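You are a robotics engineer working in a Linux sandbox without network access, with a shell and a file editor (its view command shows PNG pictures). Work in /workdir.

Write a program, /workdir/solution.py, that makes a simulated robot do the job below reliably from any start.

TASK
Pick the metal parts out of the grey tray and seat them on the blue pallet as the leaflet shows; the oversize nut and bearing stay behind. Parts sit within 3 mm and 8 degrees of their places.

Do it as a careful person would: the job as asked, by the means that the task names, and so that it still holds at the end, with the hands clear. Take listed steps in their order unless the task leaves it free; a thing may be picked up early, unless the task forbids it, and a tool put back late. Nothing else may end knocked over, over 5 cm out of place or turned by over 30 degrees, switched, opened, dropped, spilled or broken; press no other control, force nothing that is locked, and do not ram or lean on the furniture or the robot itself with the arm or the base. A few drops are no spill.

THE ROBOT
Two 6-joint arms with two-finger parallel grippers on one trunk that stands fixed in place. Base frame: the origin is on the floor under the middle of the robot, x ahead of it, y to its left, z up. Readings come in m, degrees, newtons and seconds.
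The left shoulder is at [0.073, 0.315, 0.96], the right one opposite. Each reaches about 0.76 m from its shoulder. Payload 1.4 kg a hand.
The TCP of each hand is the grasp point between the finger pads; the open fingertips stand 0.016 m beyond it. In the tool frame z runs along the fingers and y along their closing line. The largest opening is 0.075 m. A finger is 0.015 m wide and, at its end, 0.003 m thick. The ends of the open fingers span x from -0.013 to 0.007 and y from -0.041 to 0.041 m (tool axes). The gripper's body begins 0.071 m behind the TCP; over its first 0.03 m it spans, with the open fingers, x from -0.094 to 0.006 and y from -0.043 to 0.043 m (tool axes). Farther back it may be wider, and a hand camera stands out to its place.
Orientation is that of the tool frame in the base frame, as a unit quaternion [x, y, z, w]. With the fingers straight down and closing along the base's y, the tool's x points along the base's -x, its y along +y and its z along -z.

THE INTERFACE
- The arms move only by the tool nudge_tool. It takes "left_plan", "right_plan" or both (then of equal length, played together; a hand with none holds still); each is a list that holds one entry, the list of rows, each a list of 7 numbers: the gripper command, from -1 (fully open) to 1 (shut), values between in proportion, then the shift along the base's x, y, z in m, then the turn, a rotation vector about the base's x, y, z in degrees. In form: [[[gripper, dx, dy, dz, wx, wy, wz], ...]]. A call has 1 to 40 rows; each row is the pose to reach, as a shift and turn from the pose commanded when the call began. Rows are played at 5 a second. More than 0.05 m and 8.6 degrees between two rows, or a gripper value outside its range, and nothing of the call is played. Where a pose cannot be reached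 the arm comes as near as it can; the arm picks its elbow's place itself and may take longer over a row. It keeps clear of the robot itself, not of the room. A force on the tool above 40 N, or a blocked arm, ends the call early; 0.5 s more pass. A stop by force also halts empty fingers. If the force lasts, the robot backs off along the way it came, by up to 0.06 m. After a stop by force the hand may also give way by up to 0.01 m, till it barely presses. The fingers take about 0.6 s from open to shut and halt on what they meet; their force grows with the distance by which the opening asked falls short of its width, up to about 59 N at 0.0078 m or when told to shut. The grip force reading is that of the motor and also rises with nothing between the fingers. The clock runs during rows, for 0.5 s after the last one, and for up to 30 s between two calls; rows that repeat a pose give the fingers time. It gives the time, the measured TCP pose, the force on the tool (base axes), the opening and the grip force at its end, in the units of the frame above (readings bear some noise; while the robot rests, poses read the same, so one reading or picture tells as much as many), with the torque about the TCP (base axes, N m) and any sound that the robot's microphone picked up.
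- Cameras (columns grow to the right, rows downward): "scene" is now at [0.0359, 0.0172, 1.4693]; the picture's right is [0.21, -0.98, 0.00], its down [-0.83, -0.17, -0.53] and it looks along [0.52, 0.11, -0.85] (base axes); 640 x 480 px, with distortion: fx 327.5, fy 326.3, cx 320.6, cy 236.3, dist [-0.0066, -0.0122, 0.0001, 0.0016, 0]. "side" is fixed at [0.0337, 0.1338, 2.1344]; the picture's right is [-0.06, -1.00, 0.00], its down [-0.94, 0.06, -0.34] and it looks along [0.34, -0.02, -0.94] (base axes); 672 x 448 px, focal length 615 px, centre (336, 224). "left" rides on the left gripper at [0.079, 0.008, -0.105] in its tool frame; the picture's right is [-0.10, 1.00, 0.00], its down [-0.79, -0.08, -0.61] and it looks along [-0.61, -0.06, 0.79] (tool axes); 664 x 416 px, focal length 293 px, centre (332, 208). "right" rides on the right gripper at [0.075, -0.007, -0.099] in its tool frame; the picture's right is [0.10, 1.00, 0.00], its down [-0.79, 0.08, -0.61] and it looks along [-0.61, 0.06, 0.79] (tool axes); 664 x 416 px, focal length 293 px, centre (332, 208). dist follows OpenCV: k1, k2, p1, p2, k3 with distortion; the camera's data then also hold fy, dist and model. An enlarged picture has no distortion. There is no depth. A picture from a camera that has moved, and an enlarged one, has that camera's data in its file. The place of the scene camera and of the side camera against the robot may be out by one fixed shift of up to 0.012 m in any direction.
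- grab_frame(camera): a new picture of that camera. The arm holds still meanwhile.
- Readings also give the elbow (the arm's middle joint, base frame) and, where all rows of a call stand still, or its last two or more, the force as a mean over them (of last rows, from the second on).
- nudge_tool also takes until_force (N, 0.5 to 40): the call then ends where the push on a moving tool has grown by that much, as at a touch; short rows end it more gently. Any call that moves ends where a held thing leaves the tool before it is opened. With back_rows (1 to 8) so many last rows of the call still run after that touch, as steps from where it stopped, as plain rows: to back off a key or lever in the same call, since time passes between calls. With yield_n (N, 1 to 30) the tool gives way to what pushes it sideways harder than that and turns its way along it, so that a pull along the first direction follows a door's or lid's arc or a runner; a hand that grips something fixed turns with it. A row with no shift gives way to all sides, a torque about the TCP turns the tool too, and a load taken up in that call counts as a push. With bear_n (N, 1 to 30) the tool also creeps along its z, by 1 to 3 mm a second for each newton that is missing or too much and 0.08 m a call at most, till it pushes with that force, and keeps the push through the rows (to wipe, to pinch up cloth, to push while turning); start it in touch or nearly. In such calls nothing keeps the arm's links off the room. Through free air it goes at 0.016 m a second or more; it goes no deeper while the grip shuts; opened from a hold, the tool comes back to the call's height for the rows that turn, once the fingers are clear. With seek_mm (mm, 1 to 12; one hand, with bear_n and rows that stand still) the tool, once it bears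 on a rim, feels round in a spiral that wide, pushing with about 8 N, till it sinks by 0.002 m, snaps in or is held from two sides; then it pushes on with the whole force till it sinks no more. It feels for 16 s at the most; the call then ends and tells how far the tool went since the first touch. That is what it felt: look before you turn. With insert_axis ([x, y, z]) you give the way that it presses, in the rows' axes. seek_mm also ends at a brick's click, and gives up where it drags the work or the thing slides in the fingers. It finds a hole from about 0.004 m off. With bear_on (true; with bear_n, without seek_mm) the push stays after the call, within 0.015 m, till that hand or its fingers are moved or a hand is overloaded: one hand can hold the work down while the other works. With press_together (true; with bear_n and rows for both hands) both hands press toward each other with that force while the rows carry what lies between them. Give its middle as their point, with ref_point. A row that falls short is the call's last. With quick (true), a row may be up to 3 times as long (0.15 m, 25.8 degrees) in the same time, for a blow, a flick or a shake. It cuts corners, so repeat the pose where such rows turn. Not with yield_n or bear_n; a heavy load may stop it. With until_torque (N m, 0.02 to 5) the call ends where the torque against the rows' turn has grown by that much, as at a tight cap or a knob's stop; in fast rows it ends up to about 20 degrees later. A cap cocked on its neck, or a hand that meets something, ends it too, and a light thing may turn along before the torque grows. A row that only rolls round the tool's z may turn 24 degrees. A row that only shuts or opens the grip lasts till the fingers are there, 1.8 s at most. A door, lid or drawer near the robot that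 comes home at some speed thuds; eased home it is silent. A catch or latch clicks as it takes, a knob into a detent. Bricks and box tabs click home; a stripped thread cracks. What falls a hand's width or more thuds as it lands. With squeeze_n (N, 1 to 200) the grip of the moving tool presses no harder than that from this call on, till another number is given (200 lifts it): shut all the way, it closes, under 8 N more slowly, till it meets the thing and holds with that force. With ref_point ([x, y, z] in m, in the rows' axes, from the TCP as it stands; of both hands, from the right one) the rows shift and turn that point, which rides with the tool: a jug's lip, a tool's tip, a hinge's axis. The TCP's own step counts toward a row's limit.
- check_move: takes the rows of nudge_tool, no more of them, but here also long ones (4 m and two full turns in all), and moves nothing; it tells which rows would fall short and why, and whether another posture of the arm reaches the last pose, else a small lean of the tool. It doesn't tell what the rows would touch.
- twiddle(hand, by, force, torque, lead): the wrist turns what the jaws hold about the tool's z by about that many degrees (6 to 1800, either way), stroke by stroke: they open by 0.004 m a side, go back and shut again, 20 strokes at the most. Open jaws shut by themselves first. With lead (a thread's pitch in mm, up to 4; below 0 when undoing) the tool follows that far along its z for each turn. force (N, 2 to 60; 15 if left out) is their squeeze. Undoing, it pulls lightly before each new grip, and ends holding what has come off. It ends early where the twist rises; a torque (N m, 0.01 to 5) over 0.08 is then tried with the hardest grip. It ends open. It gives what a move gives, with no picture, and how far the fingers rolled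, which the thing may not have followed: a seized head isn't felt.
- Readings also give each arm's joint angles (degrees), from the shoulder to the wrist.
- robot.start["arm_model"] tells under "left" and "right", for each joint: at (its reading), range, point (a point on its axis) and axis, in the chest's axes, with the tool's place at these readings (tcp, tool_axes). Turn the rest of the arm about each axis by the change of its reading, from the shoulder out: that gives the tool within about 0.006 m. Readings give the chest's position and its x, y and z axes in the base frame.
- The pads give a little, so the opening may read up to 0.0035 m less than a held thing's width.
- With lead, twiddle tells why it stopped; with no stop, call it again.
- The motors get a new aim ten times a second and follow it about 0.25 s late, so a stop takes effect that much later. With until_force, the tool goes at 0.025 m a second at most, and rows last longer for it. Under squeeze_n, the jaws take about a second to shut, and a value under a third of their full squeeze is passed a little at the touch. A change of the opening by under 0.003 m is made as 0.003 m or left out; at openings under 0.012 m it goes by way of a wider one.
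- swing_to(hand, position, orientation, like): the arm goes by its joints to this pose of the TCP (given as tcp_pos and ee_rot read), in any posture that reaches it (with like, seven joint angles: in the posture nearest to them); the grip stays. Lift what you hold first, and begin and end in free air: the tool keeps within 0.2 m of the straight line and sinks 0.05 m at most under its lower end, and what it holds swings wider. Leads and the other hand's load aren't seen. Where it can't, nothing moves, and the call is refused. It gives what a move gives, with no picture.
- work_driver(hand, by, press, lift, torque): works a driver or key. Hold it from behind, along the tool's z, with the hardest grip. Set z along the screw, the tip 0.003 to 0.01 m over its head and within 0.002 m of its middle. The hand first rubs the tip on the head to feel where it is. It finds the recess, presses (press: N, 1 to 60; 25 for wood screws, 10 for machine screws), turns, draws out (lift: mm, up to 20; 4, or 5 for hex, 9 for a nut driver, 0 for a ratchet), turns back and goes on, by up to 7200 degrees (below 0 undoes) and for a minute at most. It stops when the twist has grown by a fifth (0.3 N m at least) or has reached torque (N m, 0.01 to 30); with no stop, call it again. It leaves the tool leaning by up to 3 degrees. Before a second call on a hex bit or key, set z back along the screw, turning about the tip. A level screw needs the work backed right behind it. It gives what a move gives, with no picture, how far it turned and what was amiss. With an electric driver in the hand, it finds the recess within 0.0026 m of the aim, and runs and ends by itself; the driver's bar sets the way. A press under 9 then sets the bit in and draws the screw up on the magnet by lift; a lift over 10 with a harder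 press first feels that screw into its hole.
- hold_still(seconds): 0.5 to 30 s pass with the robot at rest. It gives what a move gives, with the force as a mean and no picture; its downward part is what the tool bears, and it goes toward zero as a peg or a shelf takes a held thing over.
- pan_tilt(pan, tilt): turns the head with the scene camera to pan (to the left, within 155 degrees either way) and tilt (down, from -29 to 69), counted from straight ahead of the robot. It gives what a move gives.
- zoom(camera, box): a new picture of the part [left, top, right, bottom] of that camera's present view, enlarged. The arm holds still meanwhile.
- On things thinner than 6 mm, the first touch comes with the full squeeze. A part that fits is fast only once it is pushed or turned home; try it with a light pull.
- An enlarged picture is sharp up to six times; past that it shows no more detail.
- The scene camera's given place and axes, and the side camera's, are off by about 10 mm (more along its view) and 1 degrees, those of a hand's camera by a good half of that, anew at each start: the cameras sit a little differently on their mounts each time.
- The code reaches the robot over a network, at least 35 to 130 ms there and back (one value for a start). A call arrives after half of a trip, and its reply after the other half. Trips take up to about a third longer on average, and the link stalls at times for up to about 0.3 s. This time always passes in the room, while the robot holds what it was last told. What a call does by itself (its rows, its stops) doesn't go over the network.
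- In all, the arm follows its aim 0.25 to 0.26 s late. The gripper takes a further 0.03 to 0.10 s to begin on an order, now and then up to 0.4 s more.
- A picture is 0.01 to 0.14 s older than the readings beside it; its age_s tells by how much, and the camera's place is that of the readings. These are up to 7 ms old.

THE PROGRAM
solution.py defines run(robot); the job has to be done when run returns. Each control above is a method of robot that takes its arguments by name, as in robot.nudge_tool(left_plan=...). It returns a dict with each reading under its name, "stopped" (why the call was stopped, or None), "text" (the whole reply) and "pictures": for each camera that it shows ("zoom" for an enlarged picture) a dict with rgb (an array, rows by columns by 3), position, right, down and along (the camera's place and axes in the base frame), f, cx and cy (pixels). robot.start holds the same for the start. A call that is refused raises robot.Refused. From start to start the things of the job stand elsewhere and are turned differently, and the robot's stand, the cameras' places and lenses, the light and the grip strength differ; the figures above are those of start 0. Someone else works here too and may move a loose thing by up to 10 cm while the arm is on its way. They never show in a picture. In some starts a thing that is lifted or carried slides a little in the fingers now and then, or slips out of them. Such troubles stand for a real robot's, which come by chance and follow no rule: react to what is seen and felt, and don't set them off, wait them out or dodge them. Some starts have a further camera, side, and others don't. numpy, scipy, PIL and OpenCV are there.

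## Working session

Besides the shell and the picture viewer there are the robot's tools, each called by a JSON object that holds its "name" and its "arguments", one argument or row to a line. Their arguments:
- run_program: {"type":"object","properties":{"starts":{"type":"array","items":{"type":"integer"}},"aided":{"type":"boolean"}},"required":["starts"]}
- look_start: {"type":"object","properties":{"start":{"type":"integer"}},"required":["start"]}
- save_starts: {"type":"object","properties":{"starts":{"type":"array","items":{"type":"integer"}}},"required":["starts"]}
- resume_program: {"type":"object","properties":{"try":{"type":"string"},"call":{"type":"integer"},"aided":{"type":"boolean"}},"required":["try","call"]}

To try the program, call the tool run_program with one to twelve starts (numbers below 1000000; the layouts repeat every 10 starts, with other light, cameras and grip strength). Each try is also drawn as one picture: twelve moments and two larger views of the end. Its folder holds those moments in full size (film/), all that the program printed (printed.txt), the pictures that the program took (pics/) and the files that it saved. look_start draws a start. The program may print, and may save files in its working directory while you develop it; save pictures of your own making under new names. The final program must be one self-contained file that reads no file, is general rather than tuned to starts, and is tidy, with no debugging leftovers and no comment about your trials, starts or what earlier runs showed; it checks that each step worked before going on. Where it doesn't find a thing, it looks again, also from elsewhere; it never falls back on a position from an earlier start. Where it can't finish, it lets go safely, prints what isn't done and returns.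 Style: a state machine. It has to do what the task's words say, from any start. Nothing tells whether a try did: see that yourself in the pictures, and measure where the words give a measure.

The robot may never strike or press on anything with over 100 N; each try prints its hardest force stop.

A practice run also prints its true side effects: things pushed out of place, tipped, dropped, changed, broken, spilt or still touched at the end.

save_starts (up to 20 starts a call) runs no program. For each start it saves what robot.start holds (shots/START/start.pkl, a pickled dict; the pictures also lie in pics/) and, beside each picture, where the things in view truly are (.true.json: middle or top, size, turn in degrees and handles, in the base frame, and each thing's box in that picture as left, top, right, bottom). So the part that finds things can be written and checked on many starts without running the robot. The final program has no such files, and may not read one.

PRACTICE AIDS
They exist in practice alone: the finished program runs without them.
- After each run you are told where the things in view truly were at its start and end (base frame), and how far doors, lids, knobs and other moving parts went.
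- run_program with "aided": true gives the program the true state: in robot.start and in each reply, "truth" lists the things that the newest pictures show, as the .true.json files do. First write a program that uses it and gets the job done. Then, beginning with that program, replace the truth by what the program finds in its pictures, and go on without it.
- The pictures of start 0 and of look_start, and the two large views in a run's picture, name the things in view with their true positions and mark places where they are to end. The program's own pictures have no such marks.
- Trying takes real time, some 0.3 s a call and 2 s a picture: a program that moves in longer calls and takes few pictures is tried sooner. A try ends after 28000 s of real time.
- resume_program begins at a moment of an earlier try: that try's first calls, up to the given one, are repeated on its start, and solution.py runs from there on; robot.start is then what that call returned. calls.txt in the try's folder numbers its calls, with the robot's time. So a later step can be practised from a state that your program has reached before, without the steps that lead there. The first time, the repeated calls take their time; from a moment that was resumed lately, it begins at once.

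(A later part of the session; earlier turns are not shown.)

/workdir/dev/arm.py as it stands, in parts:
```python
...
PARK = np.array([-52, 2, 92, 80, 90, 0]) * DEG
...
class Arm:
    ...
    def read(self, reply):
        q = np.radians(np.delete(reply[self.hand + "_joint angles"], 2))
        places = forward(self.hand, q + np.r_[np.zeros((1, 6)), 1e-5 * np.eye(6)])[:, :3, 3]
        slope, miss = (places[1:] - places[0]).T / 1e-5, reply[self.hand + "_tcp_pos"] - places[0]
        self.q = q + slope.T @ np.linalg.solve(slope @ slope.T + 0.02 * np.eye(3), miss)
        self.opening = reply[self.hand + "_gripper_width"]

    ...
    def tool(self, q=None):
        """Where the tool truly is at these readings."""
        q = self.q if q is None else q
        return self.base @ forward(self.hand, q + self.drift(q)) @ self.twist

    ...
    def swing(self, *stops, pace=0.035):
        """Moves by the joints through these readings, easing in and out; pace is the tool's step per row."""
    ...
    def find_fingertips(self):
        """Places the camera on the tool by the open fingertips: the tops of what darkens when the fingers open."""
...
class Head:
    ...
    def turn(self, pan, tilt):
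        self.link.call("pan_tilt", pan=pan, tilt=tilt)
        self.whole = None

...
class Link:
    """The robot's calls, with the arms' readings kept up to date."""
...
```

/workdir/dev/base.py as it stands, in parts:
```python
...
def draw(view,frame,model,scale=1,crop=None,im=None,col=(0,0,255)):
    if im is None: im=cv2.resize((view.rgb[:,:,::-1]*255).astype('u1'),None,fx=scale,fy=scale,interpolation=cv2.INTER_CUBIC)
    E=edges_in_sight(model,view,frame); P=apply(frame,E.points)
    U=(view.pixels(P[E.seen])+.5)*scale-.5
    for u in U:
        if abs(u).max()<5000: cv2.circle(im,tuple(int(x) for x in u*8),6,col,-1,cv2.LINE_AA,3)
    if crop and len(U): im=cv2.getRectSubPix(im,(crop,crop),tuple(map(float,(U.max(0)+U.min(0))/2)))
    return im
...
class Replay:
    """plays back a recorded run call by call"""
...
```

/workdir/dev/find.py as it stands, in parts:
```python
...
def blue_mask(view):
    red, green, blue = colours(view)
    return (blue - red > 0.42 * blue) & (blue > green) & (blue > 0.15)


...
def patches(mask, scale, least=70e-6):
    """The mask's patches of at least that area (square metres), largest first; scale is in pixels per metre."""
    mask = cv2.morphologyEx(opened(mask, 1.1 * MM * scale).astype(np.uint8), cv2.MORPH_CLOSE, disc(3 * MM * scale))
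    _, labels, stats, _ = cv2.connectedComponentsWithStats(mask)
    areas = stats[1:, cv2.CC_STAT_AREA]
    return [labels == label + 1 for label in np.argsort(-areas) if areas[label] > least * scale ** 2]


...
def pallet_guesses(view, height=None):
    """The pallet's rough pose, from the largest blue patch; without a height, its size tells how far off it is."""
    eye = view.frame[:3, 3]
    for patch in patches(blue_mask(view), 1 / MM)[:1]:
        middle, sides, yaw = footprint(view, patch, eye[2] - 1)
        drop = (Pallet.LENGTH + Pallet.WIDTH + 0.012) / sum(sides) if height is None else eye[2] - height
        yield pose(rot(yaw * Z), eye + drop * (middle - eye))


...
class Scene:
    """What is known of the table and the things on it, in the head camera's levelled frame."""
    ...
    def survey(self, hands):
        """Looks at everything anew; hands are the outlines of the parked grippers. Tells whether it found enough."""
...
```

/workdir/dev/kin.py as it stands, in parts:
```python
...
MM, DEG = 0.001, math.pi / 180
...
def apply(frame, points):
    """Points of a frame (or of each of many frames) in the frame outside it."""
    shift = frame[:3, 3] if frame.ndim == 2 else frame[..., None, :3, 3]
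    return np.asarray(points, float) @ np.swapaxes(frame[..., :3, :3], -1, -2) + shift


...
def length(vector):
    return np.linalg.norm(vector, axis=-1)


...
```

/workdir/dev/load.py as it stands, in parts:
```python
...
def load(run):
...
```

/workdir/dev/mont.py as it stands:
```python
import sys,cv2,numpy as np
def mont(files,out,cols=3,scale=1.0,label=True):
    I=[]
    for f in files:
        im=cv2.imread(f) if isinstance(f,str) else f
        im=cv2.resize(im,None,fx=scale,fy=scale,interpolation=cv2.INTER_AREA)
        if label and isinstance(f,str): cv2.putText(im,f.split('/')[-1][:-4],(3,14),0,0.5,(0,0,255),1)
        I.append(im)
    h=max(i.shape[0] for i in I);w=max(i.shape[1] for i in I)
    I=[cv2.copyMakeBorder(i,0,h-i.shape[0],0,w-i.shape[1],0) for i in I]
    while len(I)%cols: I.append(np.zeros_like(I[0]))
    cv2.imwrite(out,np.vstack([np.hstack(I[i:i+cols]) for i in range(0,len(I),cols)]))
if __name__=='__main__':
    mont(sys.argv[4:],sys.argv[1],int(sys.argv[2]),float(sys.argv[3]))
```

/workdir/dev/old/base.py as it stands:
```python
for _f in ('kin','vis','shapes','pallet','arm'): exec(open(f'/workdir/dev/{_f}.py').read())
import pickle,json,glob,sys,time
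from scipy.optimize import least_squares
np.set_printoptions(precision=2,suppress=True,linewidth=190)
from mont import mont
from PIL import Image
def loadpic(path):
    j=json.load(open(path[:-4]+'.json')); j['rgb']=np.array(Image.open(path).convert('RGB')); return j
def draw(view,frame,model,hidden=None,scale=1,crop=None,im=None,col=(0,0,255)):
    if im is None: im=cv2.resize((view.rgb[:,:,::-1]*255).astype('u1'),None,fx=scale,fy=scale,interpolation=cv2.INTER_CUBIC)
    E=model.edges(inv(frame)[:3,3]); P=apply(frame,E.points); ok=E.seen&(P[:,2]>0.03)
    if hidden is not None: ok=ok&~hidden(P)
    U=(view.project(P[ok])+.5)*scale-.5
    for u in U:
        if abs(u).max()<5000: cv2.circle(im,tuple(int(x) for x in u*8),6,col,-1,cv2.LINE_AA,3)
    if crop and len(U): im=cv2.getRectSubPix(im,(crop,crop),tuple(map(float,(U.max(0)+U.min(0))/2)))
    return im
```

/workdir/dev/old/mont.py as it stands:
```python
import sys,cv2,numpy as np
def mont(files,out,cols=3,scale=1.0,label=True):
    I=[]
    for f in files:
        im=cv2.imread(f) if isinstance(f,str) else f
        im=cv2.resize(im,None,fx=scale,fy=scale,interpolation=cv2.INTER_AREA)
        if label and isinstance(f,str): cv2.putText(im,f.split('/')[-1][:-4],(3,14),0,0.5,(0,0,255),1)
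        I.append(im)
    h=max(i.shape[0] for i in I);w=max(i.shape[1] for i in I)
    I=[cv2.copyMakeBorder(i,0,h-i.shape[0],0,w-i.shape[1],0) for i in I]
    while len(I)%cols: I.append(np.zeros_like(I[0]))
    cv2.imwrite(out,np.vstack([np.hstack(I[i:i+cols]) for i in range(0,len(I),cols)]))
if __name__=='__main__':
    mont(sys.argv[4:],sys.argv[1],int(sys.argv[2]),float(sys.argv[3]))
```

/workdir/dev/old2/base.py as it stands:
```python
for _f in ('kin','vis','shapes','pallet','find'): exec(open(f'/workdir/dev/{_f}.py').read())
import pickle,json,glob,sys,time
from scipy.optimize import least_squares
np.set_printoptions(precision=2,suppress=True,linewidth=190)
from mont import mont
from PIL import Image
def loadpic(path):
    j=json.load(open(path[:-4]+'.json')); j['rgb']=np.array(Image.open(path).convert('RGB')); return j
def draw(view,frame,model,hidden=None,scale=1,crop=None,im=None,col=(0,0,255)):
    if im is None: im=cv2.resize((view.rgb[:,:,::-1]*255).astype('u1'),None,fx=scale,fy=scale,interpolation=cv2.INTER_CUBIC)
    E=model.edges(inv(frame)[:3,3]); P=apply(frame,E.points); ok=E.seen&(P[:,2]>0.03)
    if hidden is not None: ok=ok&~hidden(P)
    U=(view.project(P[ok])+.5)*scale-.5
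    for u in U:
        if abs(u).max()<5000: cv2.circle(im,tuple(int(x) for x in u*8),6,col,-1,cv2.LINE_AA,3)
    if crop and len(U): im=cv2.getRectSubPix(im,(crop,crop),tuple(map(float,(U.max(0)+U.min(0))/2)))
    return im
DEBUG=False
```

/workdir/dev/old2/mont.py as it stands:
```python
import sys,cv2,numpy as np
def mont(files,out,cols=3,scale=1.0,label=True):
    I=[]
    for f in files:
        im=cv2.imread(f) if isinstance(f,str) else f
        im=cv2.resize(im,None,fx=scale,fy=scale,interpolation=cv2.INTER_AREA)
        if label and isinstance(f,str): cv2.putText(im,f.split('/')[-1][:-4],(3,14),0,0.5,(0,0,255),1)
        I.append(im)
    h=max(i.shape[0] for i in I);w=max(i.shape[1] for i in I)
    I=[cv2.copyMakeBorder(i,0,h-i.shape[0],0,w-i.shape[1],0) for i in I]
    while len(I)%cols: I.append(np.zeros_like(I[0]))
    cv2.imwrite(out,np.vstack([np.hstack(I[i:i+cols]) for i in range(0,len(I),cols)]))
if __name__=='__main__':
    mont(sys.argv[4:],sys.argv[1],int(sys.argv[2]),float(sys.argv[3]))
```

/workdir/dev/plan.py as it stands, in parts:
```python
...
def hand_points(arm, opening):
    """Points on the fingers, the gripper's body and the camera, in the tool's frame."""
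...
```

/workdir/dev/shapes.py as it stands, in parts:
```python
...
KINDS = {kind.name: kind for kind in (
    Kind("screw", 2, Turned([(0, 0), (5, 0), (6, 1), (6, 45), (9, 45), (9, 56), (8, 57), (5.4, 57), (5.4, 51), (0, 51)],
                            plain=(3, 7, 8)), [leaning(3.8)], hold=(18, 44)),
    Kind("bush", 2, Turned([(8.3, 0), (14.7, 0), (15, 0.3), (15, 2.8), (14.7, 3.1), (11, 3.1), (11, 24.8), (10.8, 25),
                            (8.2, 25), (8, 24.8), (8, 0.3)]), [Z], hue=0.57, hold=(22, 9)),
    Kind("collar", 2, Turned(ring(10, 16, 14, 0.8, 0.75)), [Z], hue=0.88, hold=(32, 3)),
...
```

{"name": "run_program", "arguments": {
  "starts": [10,11,12,13,14,15,16,17,18,19]
}}

```text
start 10: the program ran to its end; ended at 141 s after 60 calls; force stops 0; side effects: none; picture: runs/014_start10/film.png
truly, at the start (base frame, m): kit pallet middle [0.513, -0.117, 0.761], turned -43.0 degrees; cap screw middle [0.521, 0.417, 0.812], turned 16.0 degrees; cap screw middle [0.548, 0.193, 0.812], turned -7.0 degrees; bronze bush middle [0.594, 0.44, 0.817], turned -82.0 degrees; bronze bush middle [0.543, 0.267, 0.817], turned -82.0 degrees; shaft collar middle [0.627, 0.182, 0.811], turned 118.0 degrees; shaft collar middle [0.469, 0.294, 0.811], turned -7.0 degrees; toothed pulley middle [0.527, 0.338, 0.817], turned -82.0 degrees; ball bearing middle [0.454, 0.358, 0.811], turned -82.0 degrees; steel nut middle [0.615, 0.312, 0.811], turned -68.0 degrees; steel nut middle [0.439, 0.421, 0.811], turned -41.0 degrees; parallel key middle [0.597, 0.37, 0.81], turned -20.0 degrees; parallel key middle [0.481, 0.17, 0.81], turned 22.0 degrees; oversize nut middle [0.462, 0.234, 0.813], turned -62.0 degrees
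truly, at the end (base frame, m): kit pallet middle [0.513, -0.117, 0.761], turned -43.0 degrees; cap screw middle [0.521, 0.417, 0.812], turned 16.0 degrees; cap screw middle [0.548, 0.193, 0.812], turned -7.0 degrees; bronze bush middle [0.594, 0.44, 0.817], turned -82.0 degrees; bronze bush middle [0.543, 0.267, 0.817], turned -82.0 degrees; shaft collar middle [0.627, 0.182, 0.811], turned 118.0 degrees; shaft collar middle [0.469, 0.294, 0.811], turned -7.0 degrees; toothed pulley middle [0.527, 0.338, 0.817], turned -82.0 degrees; ball bearing middle [0.454, 0.358, 0.811], turned -82.0 degrees; steel nut middle [0.615, 0.312, 0.811], turned -68.0 degrees; steel nut middle [0.439, 0.421, 0.811], turned -41.0 degrees; parallel key middle [0.597, 0.37, 0.81], turned -20.0 degrees; parallel key middle [0.481, 0.17, 0.81], turned 22.0 degrees; oversize nut middle [0.462, 0.234, 0.813], turned -62.0 degrees; grey picking tray middle [0.53, 0.302, 0.799], turned 8.0 degrees
True 4.2 [] 0 table 0.7562 0.7531
0.8/19 0.7/5 0.8/2 0.8/2 0.8/4 0.7/3 0.8/2 cross 0.93 [ 1. -4.  3.] [-0.4 -0.2 -0.2]
0.8/19 0.8/3 0.7/5 0.8/5 0.8/2 0.7/1 0.8/3 cross 0.74 [ 4.  1. -3.] [-0.5  0.2 -0.1]
True 1.1 3 []
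real 101 cpu 18

start 11: the program crashed; ended at 19 s after 15 calls; force stops 0; side effects: none; picture: runs/014_start11/film.png
truly, at the start (base frame, m): kit pallet middle [0.451, -0.28, 0.761], turned -18.0 degrees; cap screw middle [0.405, 0.218, 0.812], turned 16.0 degrees; cap screw middle [0.431, -0.006, 0.812], turned -6.0 degrees; bronze bush middle [0.478, 0.241, 0.817], turned -82.0 degrees; bronze bush middle [0.426, 0.069, 0.817], turned -82.0 degrees; shaft collar middle [0.51, -0.017, 0.811], turned 118.0 degrees; shaft collar middle [0.352, 0.095, 0.811], turned -7.0 degrees; toothed pulley middle [0.411, 0.139, 0.817], turned -82.0 degrees; ball bearing middle [0.337, 0.16, 0.811], turned -82.0 degrees; steel nut middle [0.499, 0.113, 0.811], turned -68.0 degrees; steel nut middle [0.323, 0.222, 0.811], turned -41.0 degrees; parallel key middle [0.481, 0.171, 0.81], turned -20.0 degrees; parallel key middle [0.364, -0.028, 0.81], turned 22.0 degrees; oversize nut middle [0.346, 0.036, 0.813], turned -62.0 degrees; oversize bearing middle [0.494, 0.047, 0.811], turned -82.0 degrees; grey picking tray middle [0.414, 0.103, 0.799], turned 8.0 degrees
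truly, at the end (base frame, m): kit pallet middle [0.451, -0.28, 0.761], turned -18.0 degrees; cap screw middle [0.405, 0.218, 0.812], turned 16.0 degrees; cap screw middle [0.431, -0.006, 0.812], turned -6.0 degrees; bronze bush middle [0.478, 0.241, 0.817], turned -82.0 degrees; bronze bush middle [0.426, 0.069, 0.817], turned -82.0 degrees; shaft collar middle [0.51, -0.017, 0.811], turned 118.0 degrees; shaft collar middle [0.352, 0.095, 0.811], turned -7.0 degrees; toothed pulley middle [0.411, 0.139, 0.817], turned -82.0 degrees; ball bearing middle [0.337, 0.16, 0.811], turned -82.0 degrees; steel nut middle [0.499, 0.113, 0.811], turned -68.0 degrees; steel nut middle [0.323, 0.222, 0.811], turned -41.0 degrees; parallel key middle [0.481, 0.171, 0.81], turned -20.0 degrees; parallel key middle [0.364, -0.028, 0.81], turned 22.0 degrees
real 13 cpu 1
Traceback (most recent call last):
  File "solution.py", line 1426, in run
    try: _run(REC)
         ~~~~^^^^^
  File "solution.py", line 1388, in run
    t=_time.process_time(); print(scene.survey(hands()),round(_time.process_time()-t,1),[k.name for k in scene.missing()],len(scene.lumps),'table',round(scene.tray.frame[2,3]-.117,4),round(scene.deck.height-.025,4))
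                                                                                                                                                         ~~~~~~~~~~~~~~~~^^^^^
TypeError: 'NoneType' object is not subscriptable

start 12: the program ran to its end; ended at 134 s after 59 calls; force stops 0; side effects: none; picture: runs/014_start12/film.png
truly, at the start (base frame, m): kit pallet middle [0.468, -0.264, 0.761], turned 64.0 degrees; cap screw middle [0.491, 0.262, 0.812], turned 9.0 degrees; cap screw middle [0.489, 0.036, 0.812], turned -14.0 degrees; bronze bush middle [0.566, 0.275, 0.817], turned -89.0 degrees; bronze bush middle [0.494, 0.111, 0.817], turned -89.0 degrees; shaft collar middle [0.567, 0.015, 0.811], turned 111.0 degrees; shaft collar middle [0.423, 0.146, 0.811], turned -14.0 degrees; toothed pulley middle [0.487, 0.183, 0.817], turned -89.0 degrees; ball bearing middle [0.417, 0.212, 0.811], turned -89.0 degrees; steel nut middle [0.571, 0.146, 0.811], turned -75.0 degrees; steel nut middle [0.41, 0.276, 0.811], turned -48.0 degrees; parallel key middle [0.561, 0.205, 0.81], turned -27.0 degrees; parallel key middle [0.421, 0.022, 0.81], turned 15.0 degrees; oversize nut middle [0.41, 0.088, 0.813], turned -69.0 degrees; oversize bearing middle [0.558, 0.081, 0.811], turned -89.0 degrees; grey picking tray middle [0.485, 0.147, 0.799], turned 1.0 degrees
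truly, at the end (base frame, m): kit pallet middle [0.468, -0.264, 0.761], turned 64.0 degrees; cap screw middle [0.491, 0.262, 0.812], turned 9.0 degrees; cap screw middle [0.489, 0.036, 0.812], turned -14.0 degrees; bronze bush middle [0.566, 0.275, 0.817], turned -89.0 degrees; bronze bush middle [0.494, 0.111, 0.817], turned -89.0 degrees; shaft collar middle [0.567, 0.015, 0.811], turned 111.0 degrees; shaft collar middle [0.423, 0.146, 0.811], turned -14.0 degrees; toothed pulley middle [0.487, 0.183, 0.817], turned -89.0 degrees; ball bearing middle [0.417, 0.212, 0.811], turned -89.0 degrees; steel nut middle [0.571, 0.146, 0.811], turned -75.0 degrees; steel nut middle [0.41, 0.276, 0.811], turned -48.0 degrees; parallel key middle [0.561, 0.205, 0.81], turned -27.0 degrees; parallel key middle [0.421, 0.022, 0.81], turned 15.0 degrees
True 4.3 [] 0 table 0.7461 0.7431
0.7/24 0.7/7 0.7/1 0.7/1 0.7/3 0.7/3 0.7/3 cross 0.79 [-5.  1.  2.] [-0.3 -0.  -0.6]
0.7/21 0.8/10 0.8/4 0.8/2 0.8/1 0.9/2 0.8/2 cross 0.8 [ 2.  1. -2.] [0.  0.5 0.3]
True 0.8 3 []
real 96 cpu 18

start 13: the program ran to its end; ended at 151 s after 62 calls; force stops 0; side effects: none; picture: runs/014_start13/film.png
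truly, at the start (base frame, m): kit pallet middle [0.433, -0.393, 0.761], turned 93.0 degrees; cap screw middle [0.474, 0.161, 0.812], turned 9.0 degrees; cap screw middle [0.472, -0.065, 0.812], turned -14.0 degrees; bronze bush middle [0.549, 0.174, 0.817], turned -90.0 degrees; bronze bush middle [0.477, 0.01, 0.817], turned -90.0 degrees; shaft collar middle [0.549, -0.086, 0.811], turned 110.0 degrees; shaft collar middle [0.406, 0.045, 0.811], turned -15.0 degrees; toothed pulley middle [0.47, 0.082, 0.817], turned -90.0 degrees; ball bearing middle [0.4, 0.111, 0.811], turned -90.0 degrees; steel nut middle [0.554, 0.044, 0.811], turned -76.0 degrees; steel nut middle [0.393, 0.175, 0.811], turned -49.0 degrees; parallel key middle [0.544, 0.104, 0.81], turned -28.0 degrees; parallel key middle [0.403, -0.079, 0.81], turned 14.0 degrees; oversize nut middle [0.393, -0.013, 0.813], turned -70.0 degrees; oversize bearing middle [0.541, -0.02, 0.811], turned -90.0 degrees; grey picking tray middle [0.468, 0.046, 0.799], turned 0.0 degrees
truly, at the end (base frame, m): kit pallet middle [0.433, -0.393, 0.761], turned 93.0 degrees; cap screw middle [0.474, 0.161, 0.812], turned 9.0 degrees; cap screw middle [0.472, -0.065, 0.812], turned -14.0 degrees; bronze bush middle [0.549, 0.174, 0.817], turned -90.0 degrees; bronze bush middle [0.477, 0.01, 0.817], turned -90.0 degrees; shaft collar middle [0.549, -0.086, 0.811], turned 110.0 degrees; shaft collar middle [0.406, 0.045, 0.811], turned -15.0 degrees; toothed pulley middle [0.47, 0.082, 0.817], turned -90.0 degrees; ball bearing middle [0.4, 0.111, 0.811], turned -90.0 degrees; steel nut middle [0.554, 0.044, 0.811], turned -76.0 degrees; steel nut middle [0.393, 0.175, 0.811], turned -49.0 degrees; parallel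 key middle [0.544, 0.104, 0.81], turned -28.0 degrees; parallel key middle [0.403, -0.079, 0.81], turned 14.0 degrees
True 4.2 [] 0 table 0.7551 0.7531
0.8/20 0.8/4 0.8/2 0.7/1 0.8/4 0.7/3 0.8/2 cross 0.88 [-3.  3.  0.] [-0.2 -0.1 -0.4]
0.7/14 0.8/8 0.8/4 0.9/3 0.7/2 0.8/4 0.9/3 cross 0.81 [-0.  1. -1.] [-0.3  0.  -0. ]
True 1.1 3 []
real 109 cpu 19

start 14: the program ran to its end; ended at 129 s after 61 calls; force stops 0; side effects: none; picture: runs/014_start14/film.png
truly, at the start (base frame, m): kit pallet middle [0.517, -0.282, 0.761], turned 170.0 degrees; cap screw middle [0.533, 0.283, 0.812], turned 4.0 degrees; cap screw middle [0.513, 0.058, 0.812], turned -18.0 degrees; bronze bush middle [0.609, 0.29, 0.817], turned -94.0 degrees; bronze bush middle [0.523, 0.132, 0.817], turned -94.0 degrees; shaft collar middle [0.588, 0.031, 0.811], turned 106.0 degrees; shaft collar middle [0.456, 0.173, 0.811], turned -19.0 degrees; toothed pulley middle [0.522, 0.204, 0.817], turned -94.0 degrees; ball bearing middle [0.455, 0.239, 0.811], turned -94.0 degrees; steel nut middle [0.603, 0.16, 0.811], turned -80.0 degrees; steel nut middle [0.453, 0.303, 0.811], turned -53.0 degrees; parallel key middle [0.598, 0.221, 0.81], turned -32.0 degrees; parallel key middle [0.443, 0.049, 0.81], turned 10.0 degrees; oversize nut middle [0.438, 0.116, 0.813], turned -74.0 degrees; oversize bearing middle [0.585, 0.097, 0.811], turned -94.0 degrees; grey picking tray middle [0.518, 0.168, 0.799], turned -4.0 degrees
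truly, at the end (base frame, m): kit pallet middle [0.517, -0.282, 0.761], turned 170.0 degrees; cap screw middle [0.533, 0.283, 0.812], turned 4.0 degrees; cap screw middle [0.513, 0.058, 0.812], turned -18.0 degrees; bronze bush middle [0.609, 0.29, 0.817], turned -94.0 degrees; bronze bush middle [0.523, 0.132, 0.817], turned -94.0 degrees; shaft collar middle [0.588, 0.031, 0.811], turned 106.0 degrees; shaft collar middle [0.456, 0.173, 0.811], turned -19.0 degrees; toothed pulley middle [0.522, 0.204, 0.817], turned -94.0 degrees; ball bearing middle [0.455, 0.239, 0.811], turned -94.0 degrees; steel nut middle [0.603, 0.16, 0.811], turned -80.0 degrees; steel nut middle [0.453, 0.303, 0.811], turned -53.0 degrees; parallel key middle [0.598, 0.221, 0.81], turned -32.0 degrees; parallel key middle [0.443, 0.049, 0.81], turned 10.0 degrees
True 4.7 [] 0 table 0.7426 0.7394
0.8/15 0.8/7 0.8/2 0.7/5 0.8/7 0.8/5 0.8/3 cross 0.96 [2. 4. 1.] [-0.2  0.1 -0.1]
0.8/31 0.7/5 0.8/3 0.8/6 0.8/5 0.8/4 0.9/2 cross 0.8 [ 1.  1. -6.] [-0.7 -0.1  0.2]
True 1.1 3 []
real 99 cpu 19

start 15: the program ran to its end; ended at 131 s after 64 calls; force stops 0; side effects: none; picture: runs/014_start15/film.png
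truly, at the start (base frame, m): kit pallet middle [0.419, -0.241, 0.761], turned -160.0 degrees; cap screw middle [0.374, 0.344, 0.812], turned 10.0 degrees; cap screw middle [0.375, 0.118, 0.812], turned -13.0 degrees; bronze bush middle [0.448, 0.359, 0.817], turned -89.0 degrees; bronze bush middle [0.378, 0.193, 0.817], turned -89.0 degrees; shaft collar middle [0.452, 0.099, 0.811], turned 111.0 degrees; shaft collar middle [0.307, 0.228, 0.811], turned -14.0 degrees; toothed pulley middle [0.37, 0.265, 0.817], turned -89.0 degrees; ball bearing middle [0.3, 0.294, 0.811], turned -89.0 degrees; steel nut middle [0.455, 0.229, 0.811], turned -75.0 degrees; steel nut middle [0.292, 0.357, 0.811], turned -48.0 degrees; parallel key middle [0.444, 0.289, 0.81], turned -27.0 degrees; parallel key middle [0.306, 0.104, 0.81], turned 15.0 degrees; oversize nut middle [0.295, 0.169, 0.813], turned -69.0 degrees; grey picking tray middle [0.369, 0.229, 0.799], turned 1.0 degrees; oversize bearing middle [0.443, 0.165, 0.811], turned -89.0 degrees
truly, at the end (base frame, m): kit pallet middle [0.419, -0.241, 0.761], turned -160.0 degrees; cap screw middle [0.374, 0.344, 0.812], turned 10.0 degrees; cap screw middle [0.375, 0.118, 0.812], turned -13.0 degrees; bronze bush middle [0.448, 0.359, 0.817], turned -89.0 degrees; bronze bush middle [0.378, 0.193, 0.817], turned -89.0 degrees; shaft collar middle [0.452, 0.099, 0.811], turned 111.0 degrees; shaft collar middle [0.307, 0.228, 0.811], turned -14.0 degrees; toothed pulley middle [0.37, 0.265, 0.817], turned -89.0 degrees; ball bearing middle [0.3, 0.294, 0.811], turned -89.0 degrees; steel nut middle [0.455, 0.229, 0.811], turned -75.0 degrees; steel nut middle [0.292, 0.357, 0.811], turned -48.0 degrees; parallel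 key middle [0.444, 0.289, 0.81], turned -27.0 degrees; parallel key middle [0.306, 0.104, 0.81], turned 15.0 degrees; grey picking tray middle [0.369, 0.229, 0.799], turned 1.0 degrees; oversize nut middle [0.295, 0.169, 0.813], turned -69.0 degrees
True 4.6 [] 0 table 0.7595 0.7557
0.8/26 0.8/12 0.7/2 0.8/3 0.7/3 0.7/1 0.7/1 cross 0.84 [3. 2. 3.] [ 0.  -0.3 -0.3]
0.8/22 0.8/9 0.8/3 0.9/4 0.9/4 0.8/2 0.9/2 cross 0.82 [-1.  0. -3.] [-0.4 -0.1  0.2]
True 1.1 3 []
real 101 cpu 19

start 16: the program crashed; ended at 20 s after 15 calls; force stops 0; side effects: none; picture: runs/014_start16/film.png
truly, at the start (base frame, m): kit pallet middle [0.506, -0.187, 0.761], turned -23.0 degrees; cap screw middle [0.479, 0.346, 0.812], turned 15.0 degrees; cap screw middle [0.502, 0.122, 0.812], turned -8.0 degrees; bronze bush middle [0.552, 0.368, 0.817], turned -83.0 degrees; bronze bush middle [0.498, 0.197, 0.817], turned -83.0 degrees; shaft collar middle [0.581, 0.11, 0.811], turned 117.0 degrees; shaft collar middle [0.425, 0.224, 0.811], turned -8.0 degrees; toothed pulley middle [0.484, 0.267, 0.817], turned -83.0 degrees; ball bearing middle [0.411, 0.289, 0.811], turned -83.0 degrees; steel nut middle [0.572, 0.24, 0.811], turned -69.0 degrees; steel nut middle [0.397, 0.352, 0.811], turned -42.0 degrees; parallel key middle [0.555, 0.298, 0.81], turned -21.0 degrees; parallel key middle [0.435, 0.1, 0.81], turned 21.0 degrees; oversize nut middle [0.418, 0.165, 0.813], turned -63.0 degrees; oversize bearing middle [0.566, 0.174, 0.811], turned -83.0 degrees; grey picking tray middle [0.486, 0.231, 0.799], turned 7.0 degrees
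truly, at the end (base frame, m): kit pallet middle [0.506, -0.187, 0.761], turned -23.0 degrees; cap screw middle [0.479, 0.346, 0.812], turned 15.0 degrees; cap screw middle [0.502, 0.122, 0.812], turned -8.0 degrees; bronze bush middle [0.552, 0.368, 0.817], turned -83.0 degrees; bronze bush middle [0.498, 0.197, 0.817], turned -83.0 degrees; shaft collar middle [0.581, 0.11, 0.811], turned 117.0 degrees; shaft collar middle [0.425, 0.224, 0.811], turned -8.0 degrees; toothed pulley middle [0.484, 0.267, 0.817], turned -83.0 degrees; ball bearing middle [0.411, 0.289, 0.811], turned -83.0 degrees; steel nut middle [0.572, 0.24, 0.811], turned -69.0 degrees; steel nut middle [0.397, 0.352, 0.811], turned -42.0 degrees; parallel key middle [0.555, 0.298, 0.81], turned -21.0 degrees; parallel key middle [0.435, 0.1, 0.81], turned 21.0 degrees; oversize nut middle [0.418, 0.165, 0.813], turned -63.0 degrees
real 14 cpu 1
Traceback (most recent call last):
  File "solution.py", line 1426, in run
    try: _run(REC)
         ~~~~^^^^^
  File "solution.py", line 1388, in run
    t=_time.process_time(); print(scene.survey(hands()),round(_time.process_time()-t,1),[k.name for k in scene.missing()],len(scene.lumps),'table',round(scene.tray.frame[2,3]-.117,4),round(scene.deck.height-.025,4))
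                                                                                                                                                         ~~~~~~~~~~~~~~~~^^^^^
TypeError: 'NoneType' object is not subscriptable

start 17: the program ran to its end; ended at 138 s after 61 calls; force stops 0; side effects: none; picture: runs/014_start17/film.png
truly, at the start (base frame, m): kit pallet middle [0.433, -0.335, 0.761], turned -11.0 degrees; cap screw middle [0.47, 0.166, 0.812], turned 6.0 degrees; cap screw middle [0.458, -0.06, 0.812], turned -16.0 degrees; bronze bush middle [0.546, 0.176, 0.817], turned -92.0 degrees; bronze bush middle [0.466, 0.015, 0.817], turned -92.0 degrees; shaft collar middle [0.535, -0.084, 0.811], turned 108.0 degrees; shaft collar middle [0.397, 0.053, 0.811], turned -17.0 degrees; toothed pulley middle [0.462, 0.087, 0.817], turned -92.0 degrees; ball bearing middle [0.393, 0.119, 0.811], turned -92.0 degrees; steel nut middle [0.545, 0.046, 0.811], turned -78.0 degrees; steel nut middle [0.39, 0.183, 0.811], turned -51.0 degrees; parallel key middle [0.537, 0.106, 0.81], turned -30.0 degrees; parallel key middle [0.389, -0.071, 0.81], turned 12.0 degrees; oversize nut middle [0.381, -0.004, 0.813], turned -72.0 degrees; oversize bearing middle [0.529, -0.017, 0.811], turned -92.0 degrees; grey picking tray middle [0.459, 0.051, 0.799], turned -2.0 degrees
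truly, at the end (base frame, m): kit pallet middle [0.433, -0.335, 0.761], turned -11.0 degrees; cap screw middle [0.47, 0.166, 0.812], turned 6.0 degrees; cap screw middle [0.458, -0.06, 0.812], turned -16.0 degrees; bronze bush middle [0.546, 0.176, 0.817], turned -92.0 degrees; bronze bush middle [0.466, 0.015, 0.817], turned -92.0 degrees; shaft collar middle [0.535, -0.084, 0.811], turned 108.0 degrees; shaft collar middle [0.397, 0.053, 0.811], turned -17.0 degrees; toothed pulley middle [0.462, 0.087, 0.817], turned -92.0 degrees; ball bearing middle [0.393, 0.119, 0.811], turned -92.0 degrees; steel nut middle [0.545, 0.046, 0.811], turned -78.0 degrees; steel nut middle [0.39, 0.183, 0.811], turned -51.0 degrees; parallel key middle [0.537, 0.106, 0.81], turned -30.0 degrees; parallel key middle [0.389, -0.071, 0.81], turned 12.0 degrees
True 3.5 [] 0 table 0.7506 0.7463
0.8/19 0.8/3 0.8/5 0.7/2 0.8/4 0.7/1 0.8/1 cross 0.88 [-3. -2.  4.] [-0.3  0.3 -0.2]
0.8/13 0.8/8 0.8/4 0.7/3 0.9/2 0.7/2 0.9/2 cross 0.78 [-1.  0. -2.] [-0.2 -0.1  0.1]
True 0.9 3 []
real 106 cpu 19

start 18: the program ran to its end; ended at 137 s after 64 calls; force stops 0; side effects: none; picture: runs/014_start18/film.png
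truly, at the start (base frame, m): kit pallet middle [0.459, -0.278, 0.761], turned 152.0 degrees; cap screw middle [0.448, 0.31, 0.812], turned 9.0 degrees; cap screw middle [0.447, 0.084, 0.812], turned -14.0 degrees; bronze bush middle [0.523, 0.324, 0.817], turned -89.0 degrees; bronze bush middle [0.451, 0.159, 0.817], turned -89.0 degrees; shaft collar middle [0.524, 0.064, 0.811], turned 111.0 degrees; shaft collar middle [0.381, 0.195, 0.811], turned -14.0 degrees; toothed pulley middle [0.444, 0.231, 0.817], turned -89.0 degrees; ball bearing middle [0.374, 0.26, 0.811], turned -89.0 degrees; steel nut middle [0.529, 0.194, 0.811], turned -75.0 degrees; steel nut middle [0.367, 0.324, 0.811], turned -48.0 degrees; parallel key middle [0.518, 0.254, 0.81], turned -27.0 degrees; parallel key middle [0.378, 0.071, 0.81], turned 15.0 degrees; oversize nut middle [0.367, 0.136, 0.813], turned -69.0 degrees; grey picking tray middle [0.443, 0.195, 0.799], turned 1.0 degrees; oversize bearing middle [0.515, 0.13, 0.811], turned -89.0 degrees
truly, at the end (base frame, m): kit pallet middle [0.459, -0.278, 0.761], turned 152.0 degrees; cap screw middle [0.448, 0.31, 0.812], turned 9.0 degrees; cap screw middle [0.447, 0.084, 0.812], turned -14.0 degrees; bronze bush middle [0.523, 0.324, 0.817], turned -89.0 degrees; bronze bush middle [0.451, 0.159, 0.817], turned -89.0 degrees; shaft collar middle [0.524, 0.064, 0.811], turned 111.0 degrees; shaft collar middle [0.381, 0.195, 0.811], turned -14.0 degrees; toothed pulley middle [0.444, 0.231, 0.817], turned -89.0 degrees; ball bearing middle [0.374, 0.26, 0.811], turned -89.0 degrees; steel nut middle [0.529, 0.194, 0.811], turned -75.0 degrees; steel nut middle [0.367, 0.324, 0.811], turned -48.0 degrees; parallel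 key middle [0.518, 0.254, 0.81], turned -27.0 degrees; parallel key middle [0.378, 0.071, 0.81], turned 15.0 degrees; oversize nut middle [0.367, 0.136, 0.813], turned -69.0 degrees; grey picking tray middle [0.443, 0.195, 0.799], turned 1.0 degrees
True 4.7 [] 0 table 0.7459 0.742
0.8/41 0.8/16 0.8/3 0.8/4 0.7/2 0.8/1 0.8/1 cross 0.94 [-1.  7.  4.] [ 0.4  0.2 -0.1]
0.7/31 0.9/6 0.7/5 0.8/3 0.8/2 0.9/4 0.9/5 cross 0.83 [ 0.  3. -3.] [-0.2 -0.1  0.2]
True 1.1 3 []
real 105 cpu 20

start 19: the program ran to its end; ended at 137 s after 61 calls; force stops 0; side effects: none; picture: runs/014_start19/film.png
truly, at the start (base frame, m): kit pallet middle [0.432, -0.32, 0.761], turned 145.0 degrees; cap screw middle [0.43, 0.218, 0.812], turned 6.0 degrees; cap screw middle [0.417, -0.008, 0.812], turned -17.0 degrees; bronze bush middle [0.505, 0.228, 0.817], turned -92.0 degrees; bronze bush middle [0.425, 0.067, 0.817], turned -92.0 degrees; shaft collar middle [0.493, -0.032, 0.811], turned 108.0 degrees; shaft collar middle [0.357, 0.106, 0.811], turned -17.0 degrees; toothed pulley middle [0.422, 0.139, 0.817], turned -92.0 degrees; ball bearing middle [0.353, 0.172, 0.811], turned -92.0 degrees; steel nut middle [0.504, 0.098, 0.811], turned -78.0 degrees; steel nut middle [0.35, 0.236, 0.811], turned -51.0 degrees; parallel key middle [0.497, 0.158, 0.81], turned -30.0 degrees; parallel key middle [0.348, -0.018, 0.81], turned 12.0 degrees; oversize nut middle [0.34, 0.048, 0.813], turned -72.0 degrees; oversize bearing middle [0.488, 0.034, 0.811], turned -92.0 degrees; grey picking tray middle [0.418, 0.103, 0.799], turned -2.0 degrees
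truly, at the end (base frame, m): kit pallet middle [0.432, -0.32, 0.761], turned 145.0 degrees; cap screw middle [0.43, 0.218, 0.812], turned 6.0 degrees; cap screw middle [0.417, -0.008, 0.812], turned -17.0 degrees; bronze bush middle [0.505, 0.228, 0.817], turned -92.0 degrees; bronze bush middle [0.425, 0.067, 0.817], turned -92.0 degrees; shaft collar middle [0.493, -0.032, 0.811], turned 108.0 degrees; shaft collar middle [0.357, 0.106, 0.811], turned -17.0 degrees; toothed pulley middle [0.422, 0.139, 0.817], turned -92.0 degrees; ball bearing middle [0.353, 0.172, 0.811], turned -92.0 degrees; steel nut middle [0.504, 0.098, 0.811], turned -78.0 degrees; steel nut middle [0.35, 0.236, 0.811], turned -51.0 degrees; parallel key middle [0.497, 0.158, 0.81], turned -30.0 degrees; parallel key middle [0.348, -0.018, 0.81], turned 12.0 degrees
True 4.5 [] 0 table 0.7381 0.7342
0.7/21 0.7/4 0.7/1 0.8/2 0.8/1 0.7/2 0.7/0 cross 0.94 [-0.  4.  3.] [ 0.1  0.1 -0.2]
0.8/21 0.9/10 0.8/8 0.9/4 0.8/4 1.0/1 0.9/3 cross 0.81 [-3.  1. -3.] [-0.4 -0.2  0.1]
True 1.0 3 []
real 107 cpu 20
```

```bash
cd /workdir/dev; export OMP_NUM_THREADS=1; cat >> base.py <<'EOF'
def opening(folder):
    r=Replay(folder); link=Link(r); scene=Scene(link.head)
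    for arm in link.arms:
        arm.swing(np.array([-25,-5,88,55,90,0])*DEG); ok=arm.find_fingertips(); arm.swing(PARK)
    link.head.turn(0,55)
    ok=scene.survey([apply(a.tool(),hand_points(a,a.opening)) for a in link.arms])
    return r,link,scene
EOF
python - <<'EOF'
exec(open('base.py').read())
ims=[]
for s in (11,16):
    DEBUG=True
    r,link,scene=opening(f'../runs/014_start{s}'); w=link.head.whole; g=list(pallet_guesses(w))[0]; print(g)
    ims+=[draw(w,g,scene.pallet),draw(scene.pallet.view,g,scene.pallet)]
mont(ims,'/tmp/a.png',2,1)
DEBUG=False
for s in (10,12,13,14,15,17,18,19):
    n=pickle.load(open(f'../runs/014_start{s}/rec.pkl','rb'))['notes'][-1]
    T=json.load(open(f'../shots/{s}/pics/000_scene.true.json')); T=T if isinstance(T,list) else T['things']
    if s==10: print(T[0])
    break
EOF
```

```text
  locate Pallet 0.09
[[-0.12 -0.99  0.    0.3 ]
 [ 0.99 -0.12  0.    0.07]
 [ 0.    0.    1.    1.01]
 [ 0.    0.    0.    1.  ]]
  locate Pallet 0.07
[[-0.12 -0.99  0.    0.37]
 [ 0.99 -0.12  0.    0.18]
 [ 0.    0.    1.    1.02]
 [ 0.    0.    0.    1.  ]]
{'name': 'kit pallet', 'centre': [0.513, -0.117, 0.761], 'size': [0.26, 0.172, 0.043], 'yaw': -43.0, 'tilt': 0, 'foot_top_z': [0.74, 0.783], 'box': [366, 219, 473, 293]}
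```

View /tmp/a.png

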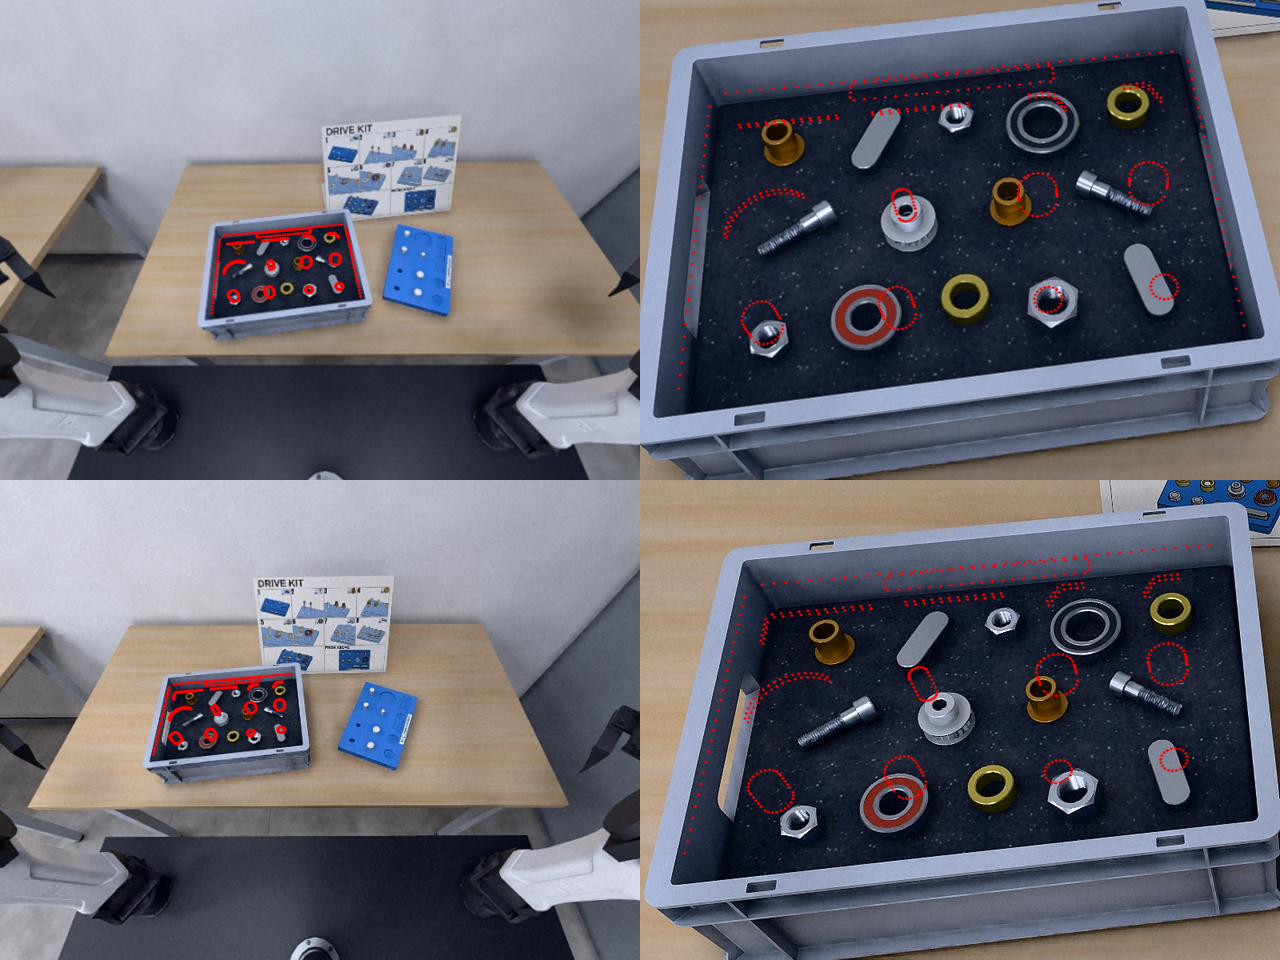

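```bash
cd /workdir/dev; export OMP_NUM_THREADS=1; python - <<'EOF'
s=open('find.py').read()
s=s.replace("return (blue - red > 0.42 * blue) & (blue > green) & (blue > 0.15)","return (blue - red > np.maximum(0.42 * blue, 0.15)) & (blue > green)")
s=s.replace("for patch in patches(blue_mask(view), 1 / MM)[:1]:","for patch in patches(blue_mask(view), 1 / MM)[:3]:")
s=s.replace('''"""The pallet's rough pose, from the largest blue patch; without a height, its size tells how far off it is."""''','''"""Rough poses of the pallet, from the largest blue patches; without a height, their size tells how far off they are."""''')
open('find.py','w').write(s)
exec(open('base.py').read())
names={'cap screw':'screw','bronze bush':'bush','shaft collar':'collar','toothed pulley':'pulley','ball bearing':'bearing','steel nut':'nut','parallel key':'key','oversize nut':'oversize nut','oversize bearing':'oversize bearing'}
for s in (10,12,13,14,15,17,18,19):
    n=pickle.load(open(f'../runs/014_start{s}/rec.pkl','rb'))['notes'][-1]
    T=[]
    for f in glob.glob(f'../shots/{s}/pics/000_*.true.json'):
        t=json.load(open(f)); T+=t if isinstance(t,list) else t['things']
    est=[(k,apply(f,KINDS[k].middle)) for k,f in n[3]]; A=[];B=[];K=[]
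    for k,p in est:
        c=[np.array(t['centre']) for t in T if names.get(t['name'])==k]
        if c and k!='screw':
            c=min(c,key=lambda c:length(c-p))
            if length(c-p)<.05: A.append(p);B.append(c);K.append(k)
    A=np.array(A);B=np.array(B); a=A[:,0]+1j*A[:,1]; b=B[:,0]+1j*B[:,1]
    z=np.vdot(a-a.mean(),b-b.mean())/np.vdot(a-a.mean(),a-a.mean()); res=abs((a-a.mean())*z-(b-b.mean()))
    P=[t for t in T if t['name']=='kit pallet'][0]['centre']; Tr=[t for t in T if 'tray' in t['name']]
    d=np.hypot(*(np.array(P[:2])-[b.mean().real,b.mean().imag])); d2=np.hypot(*(n[1][:2,3]-A.mean(0)[:2]))
    print(s,'scale',round(abs(z),4),'res',res.max().round(4),'dist true-est',round((d-d2)*1e3,1),'dz parts',np.round((A[:,2]-B[:,2]).mean()*1e3,1),'rim',round((n[2][2,3]-.857)*1e3,1),'pal',round((n[1][2,3]-.765)*1e3,1),'eye',round(n[6][2,3],4))
print(Tr[:1])
EOF
```

```text
10 scale 1.0034 res 0.0007 dist true-est 0.8 dz parts 16.0 rim 16.2 pal 13.1 eye 1.4733
12 scale 1.0029 res 0.0009 dist true-est 0.2 dz parts 5.8 rim 6.1 pal 3.1 eye 1.4734
13 scale 1.003 res 0.0006 dist true-est 0.2 dz parts 14.8 rim 15.1 pal 13.1 eye 1.4734
14 scale 1.0027 res 0.0007 dist true-est 0.2 dz parts 2.3 rim 2.6 pal -0.6 eye 1.4735
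15 scale 1.0025 res 0.0007 dist true-est 0.2 dz parts 19.2 rim 19.5 pal 15.7 eye 1.4735
17 scale 1.0034 res 0.0006 dist true-est -0.7 dz parts 10.3 rim 10.6 pal 6.4 eye 1.4735
18 scale 1.002 res 0.0008 dist true-est -0.5 dz parts 5.6 rim 5.9 pal 2.0 eye 1.4736
19 scale 1.003 res 0.0007 dist true-est -0.1 dz parts -2.2 rim -1.9 pal -5.8 eye 1.4735
[{'name': 'grey picking tray', 'centre': [0.418, 0.103, 0.799], 'size': [0.298, 0.398, 0.118], 'yaw': -2.0, 'tilt': 0, 'foot_top_z': [0.74, 0.857], 'handles': [[0.411, -0.089, 0.841], [0.426, 0.295, 0.841]], 'box': [149, 117, 383, 337]}]
```

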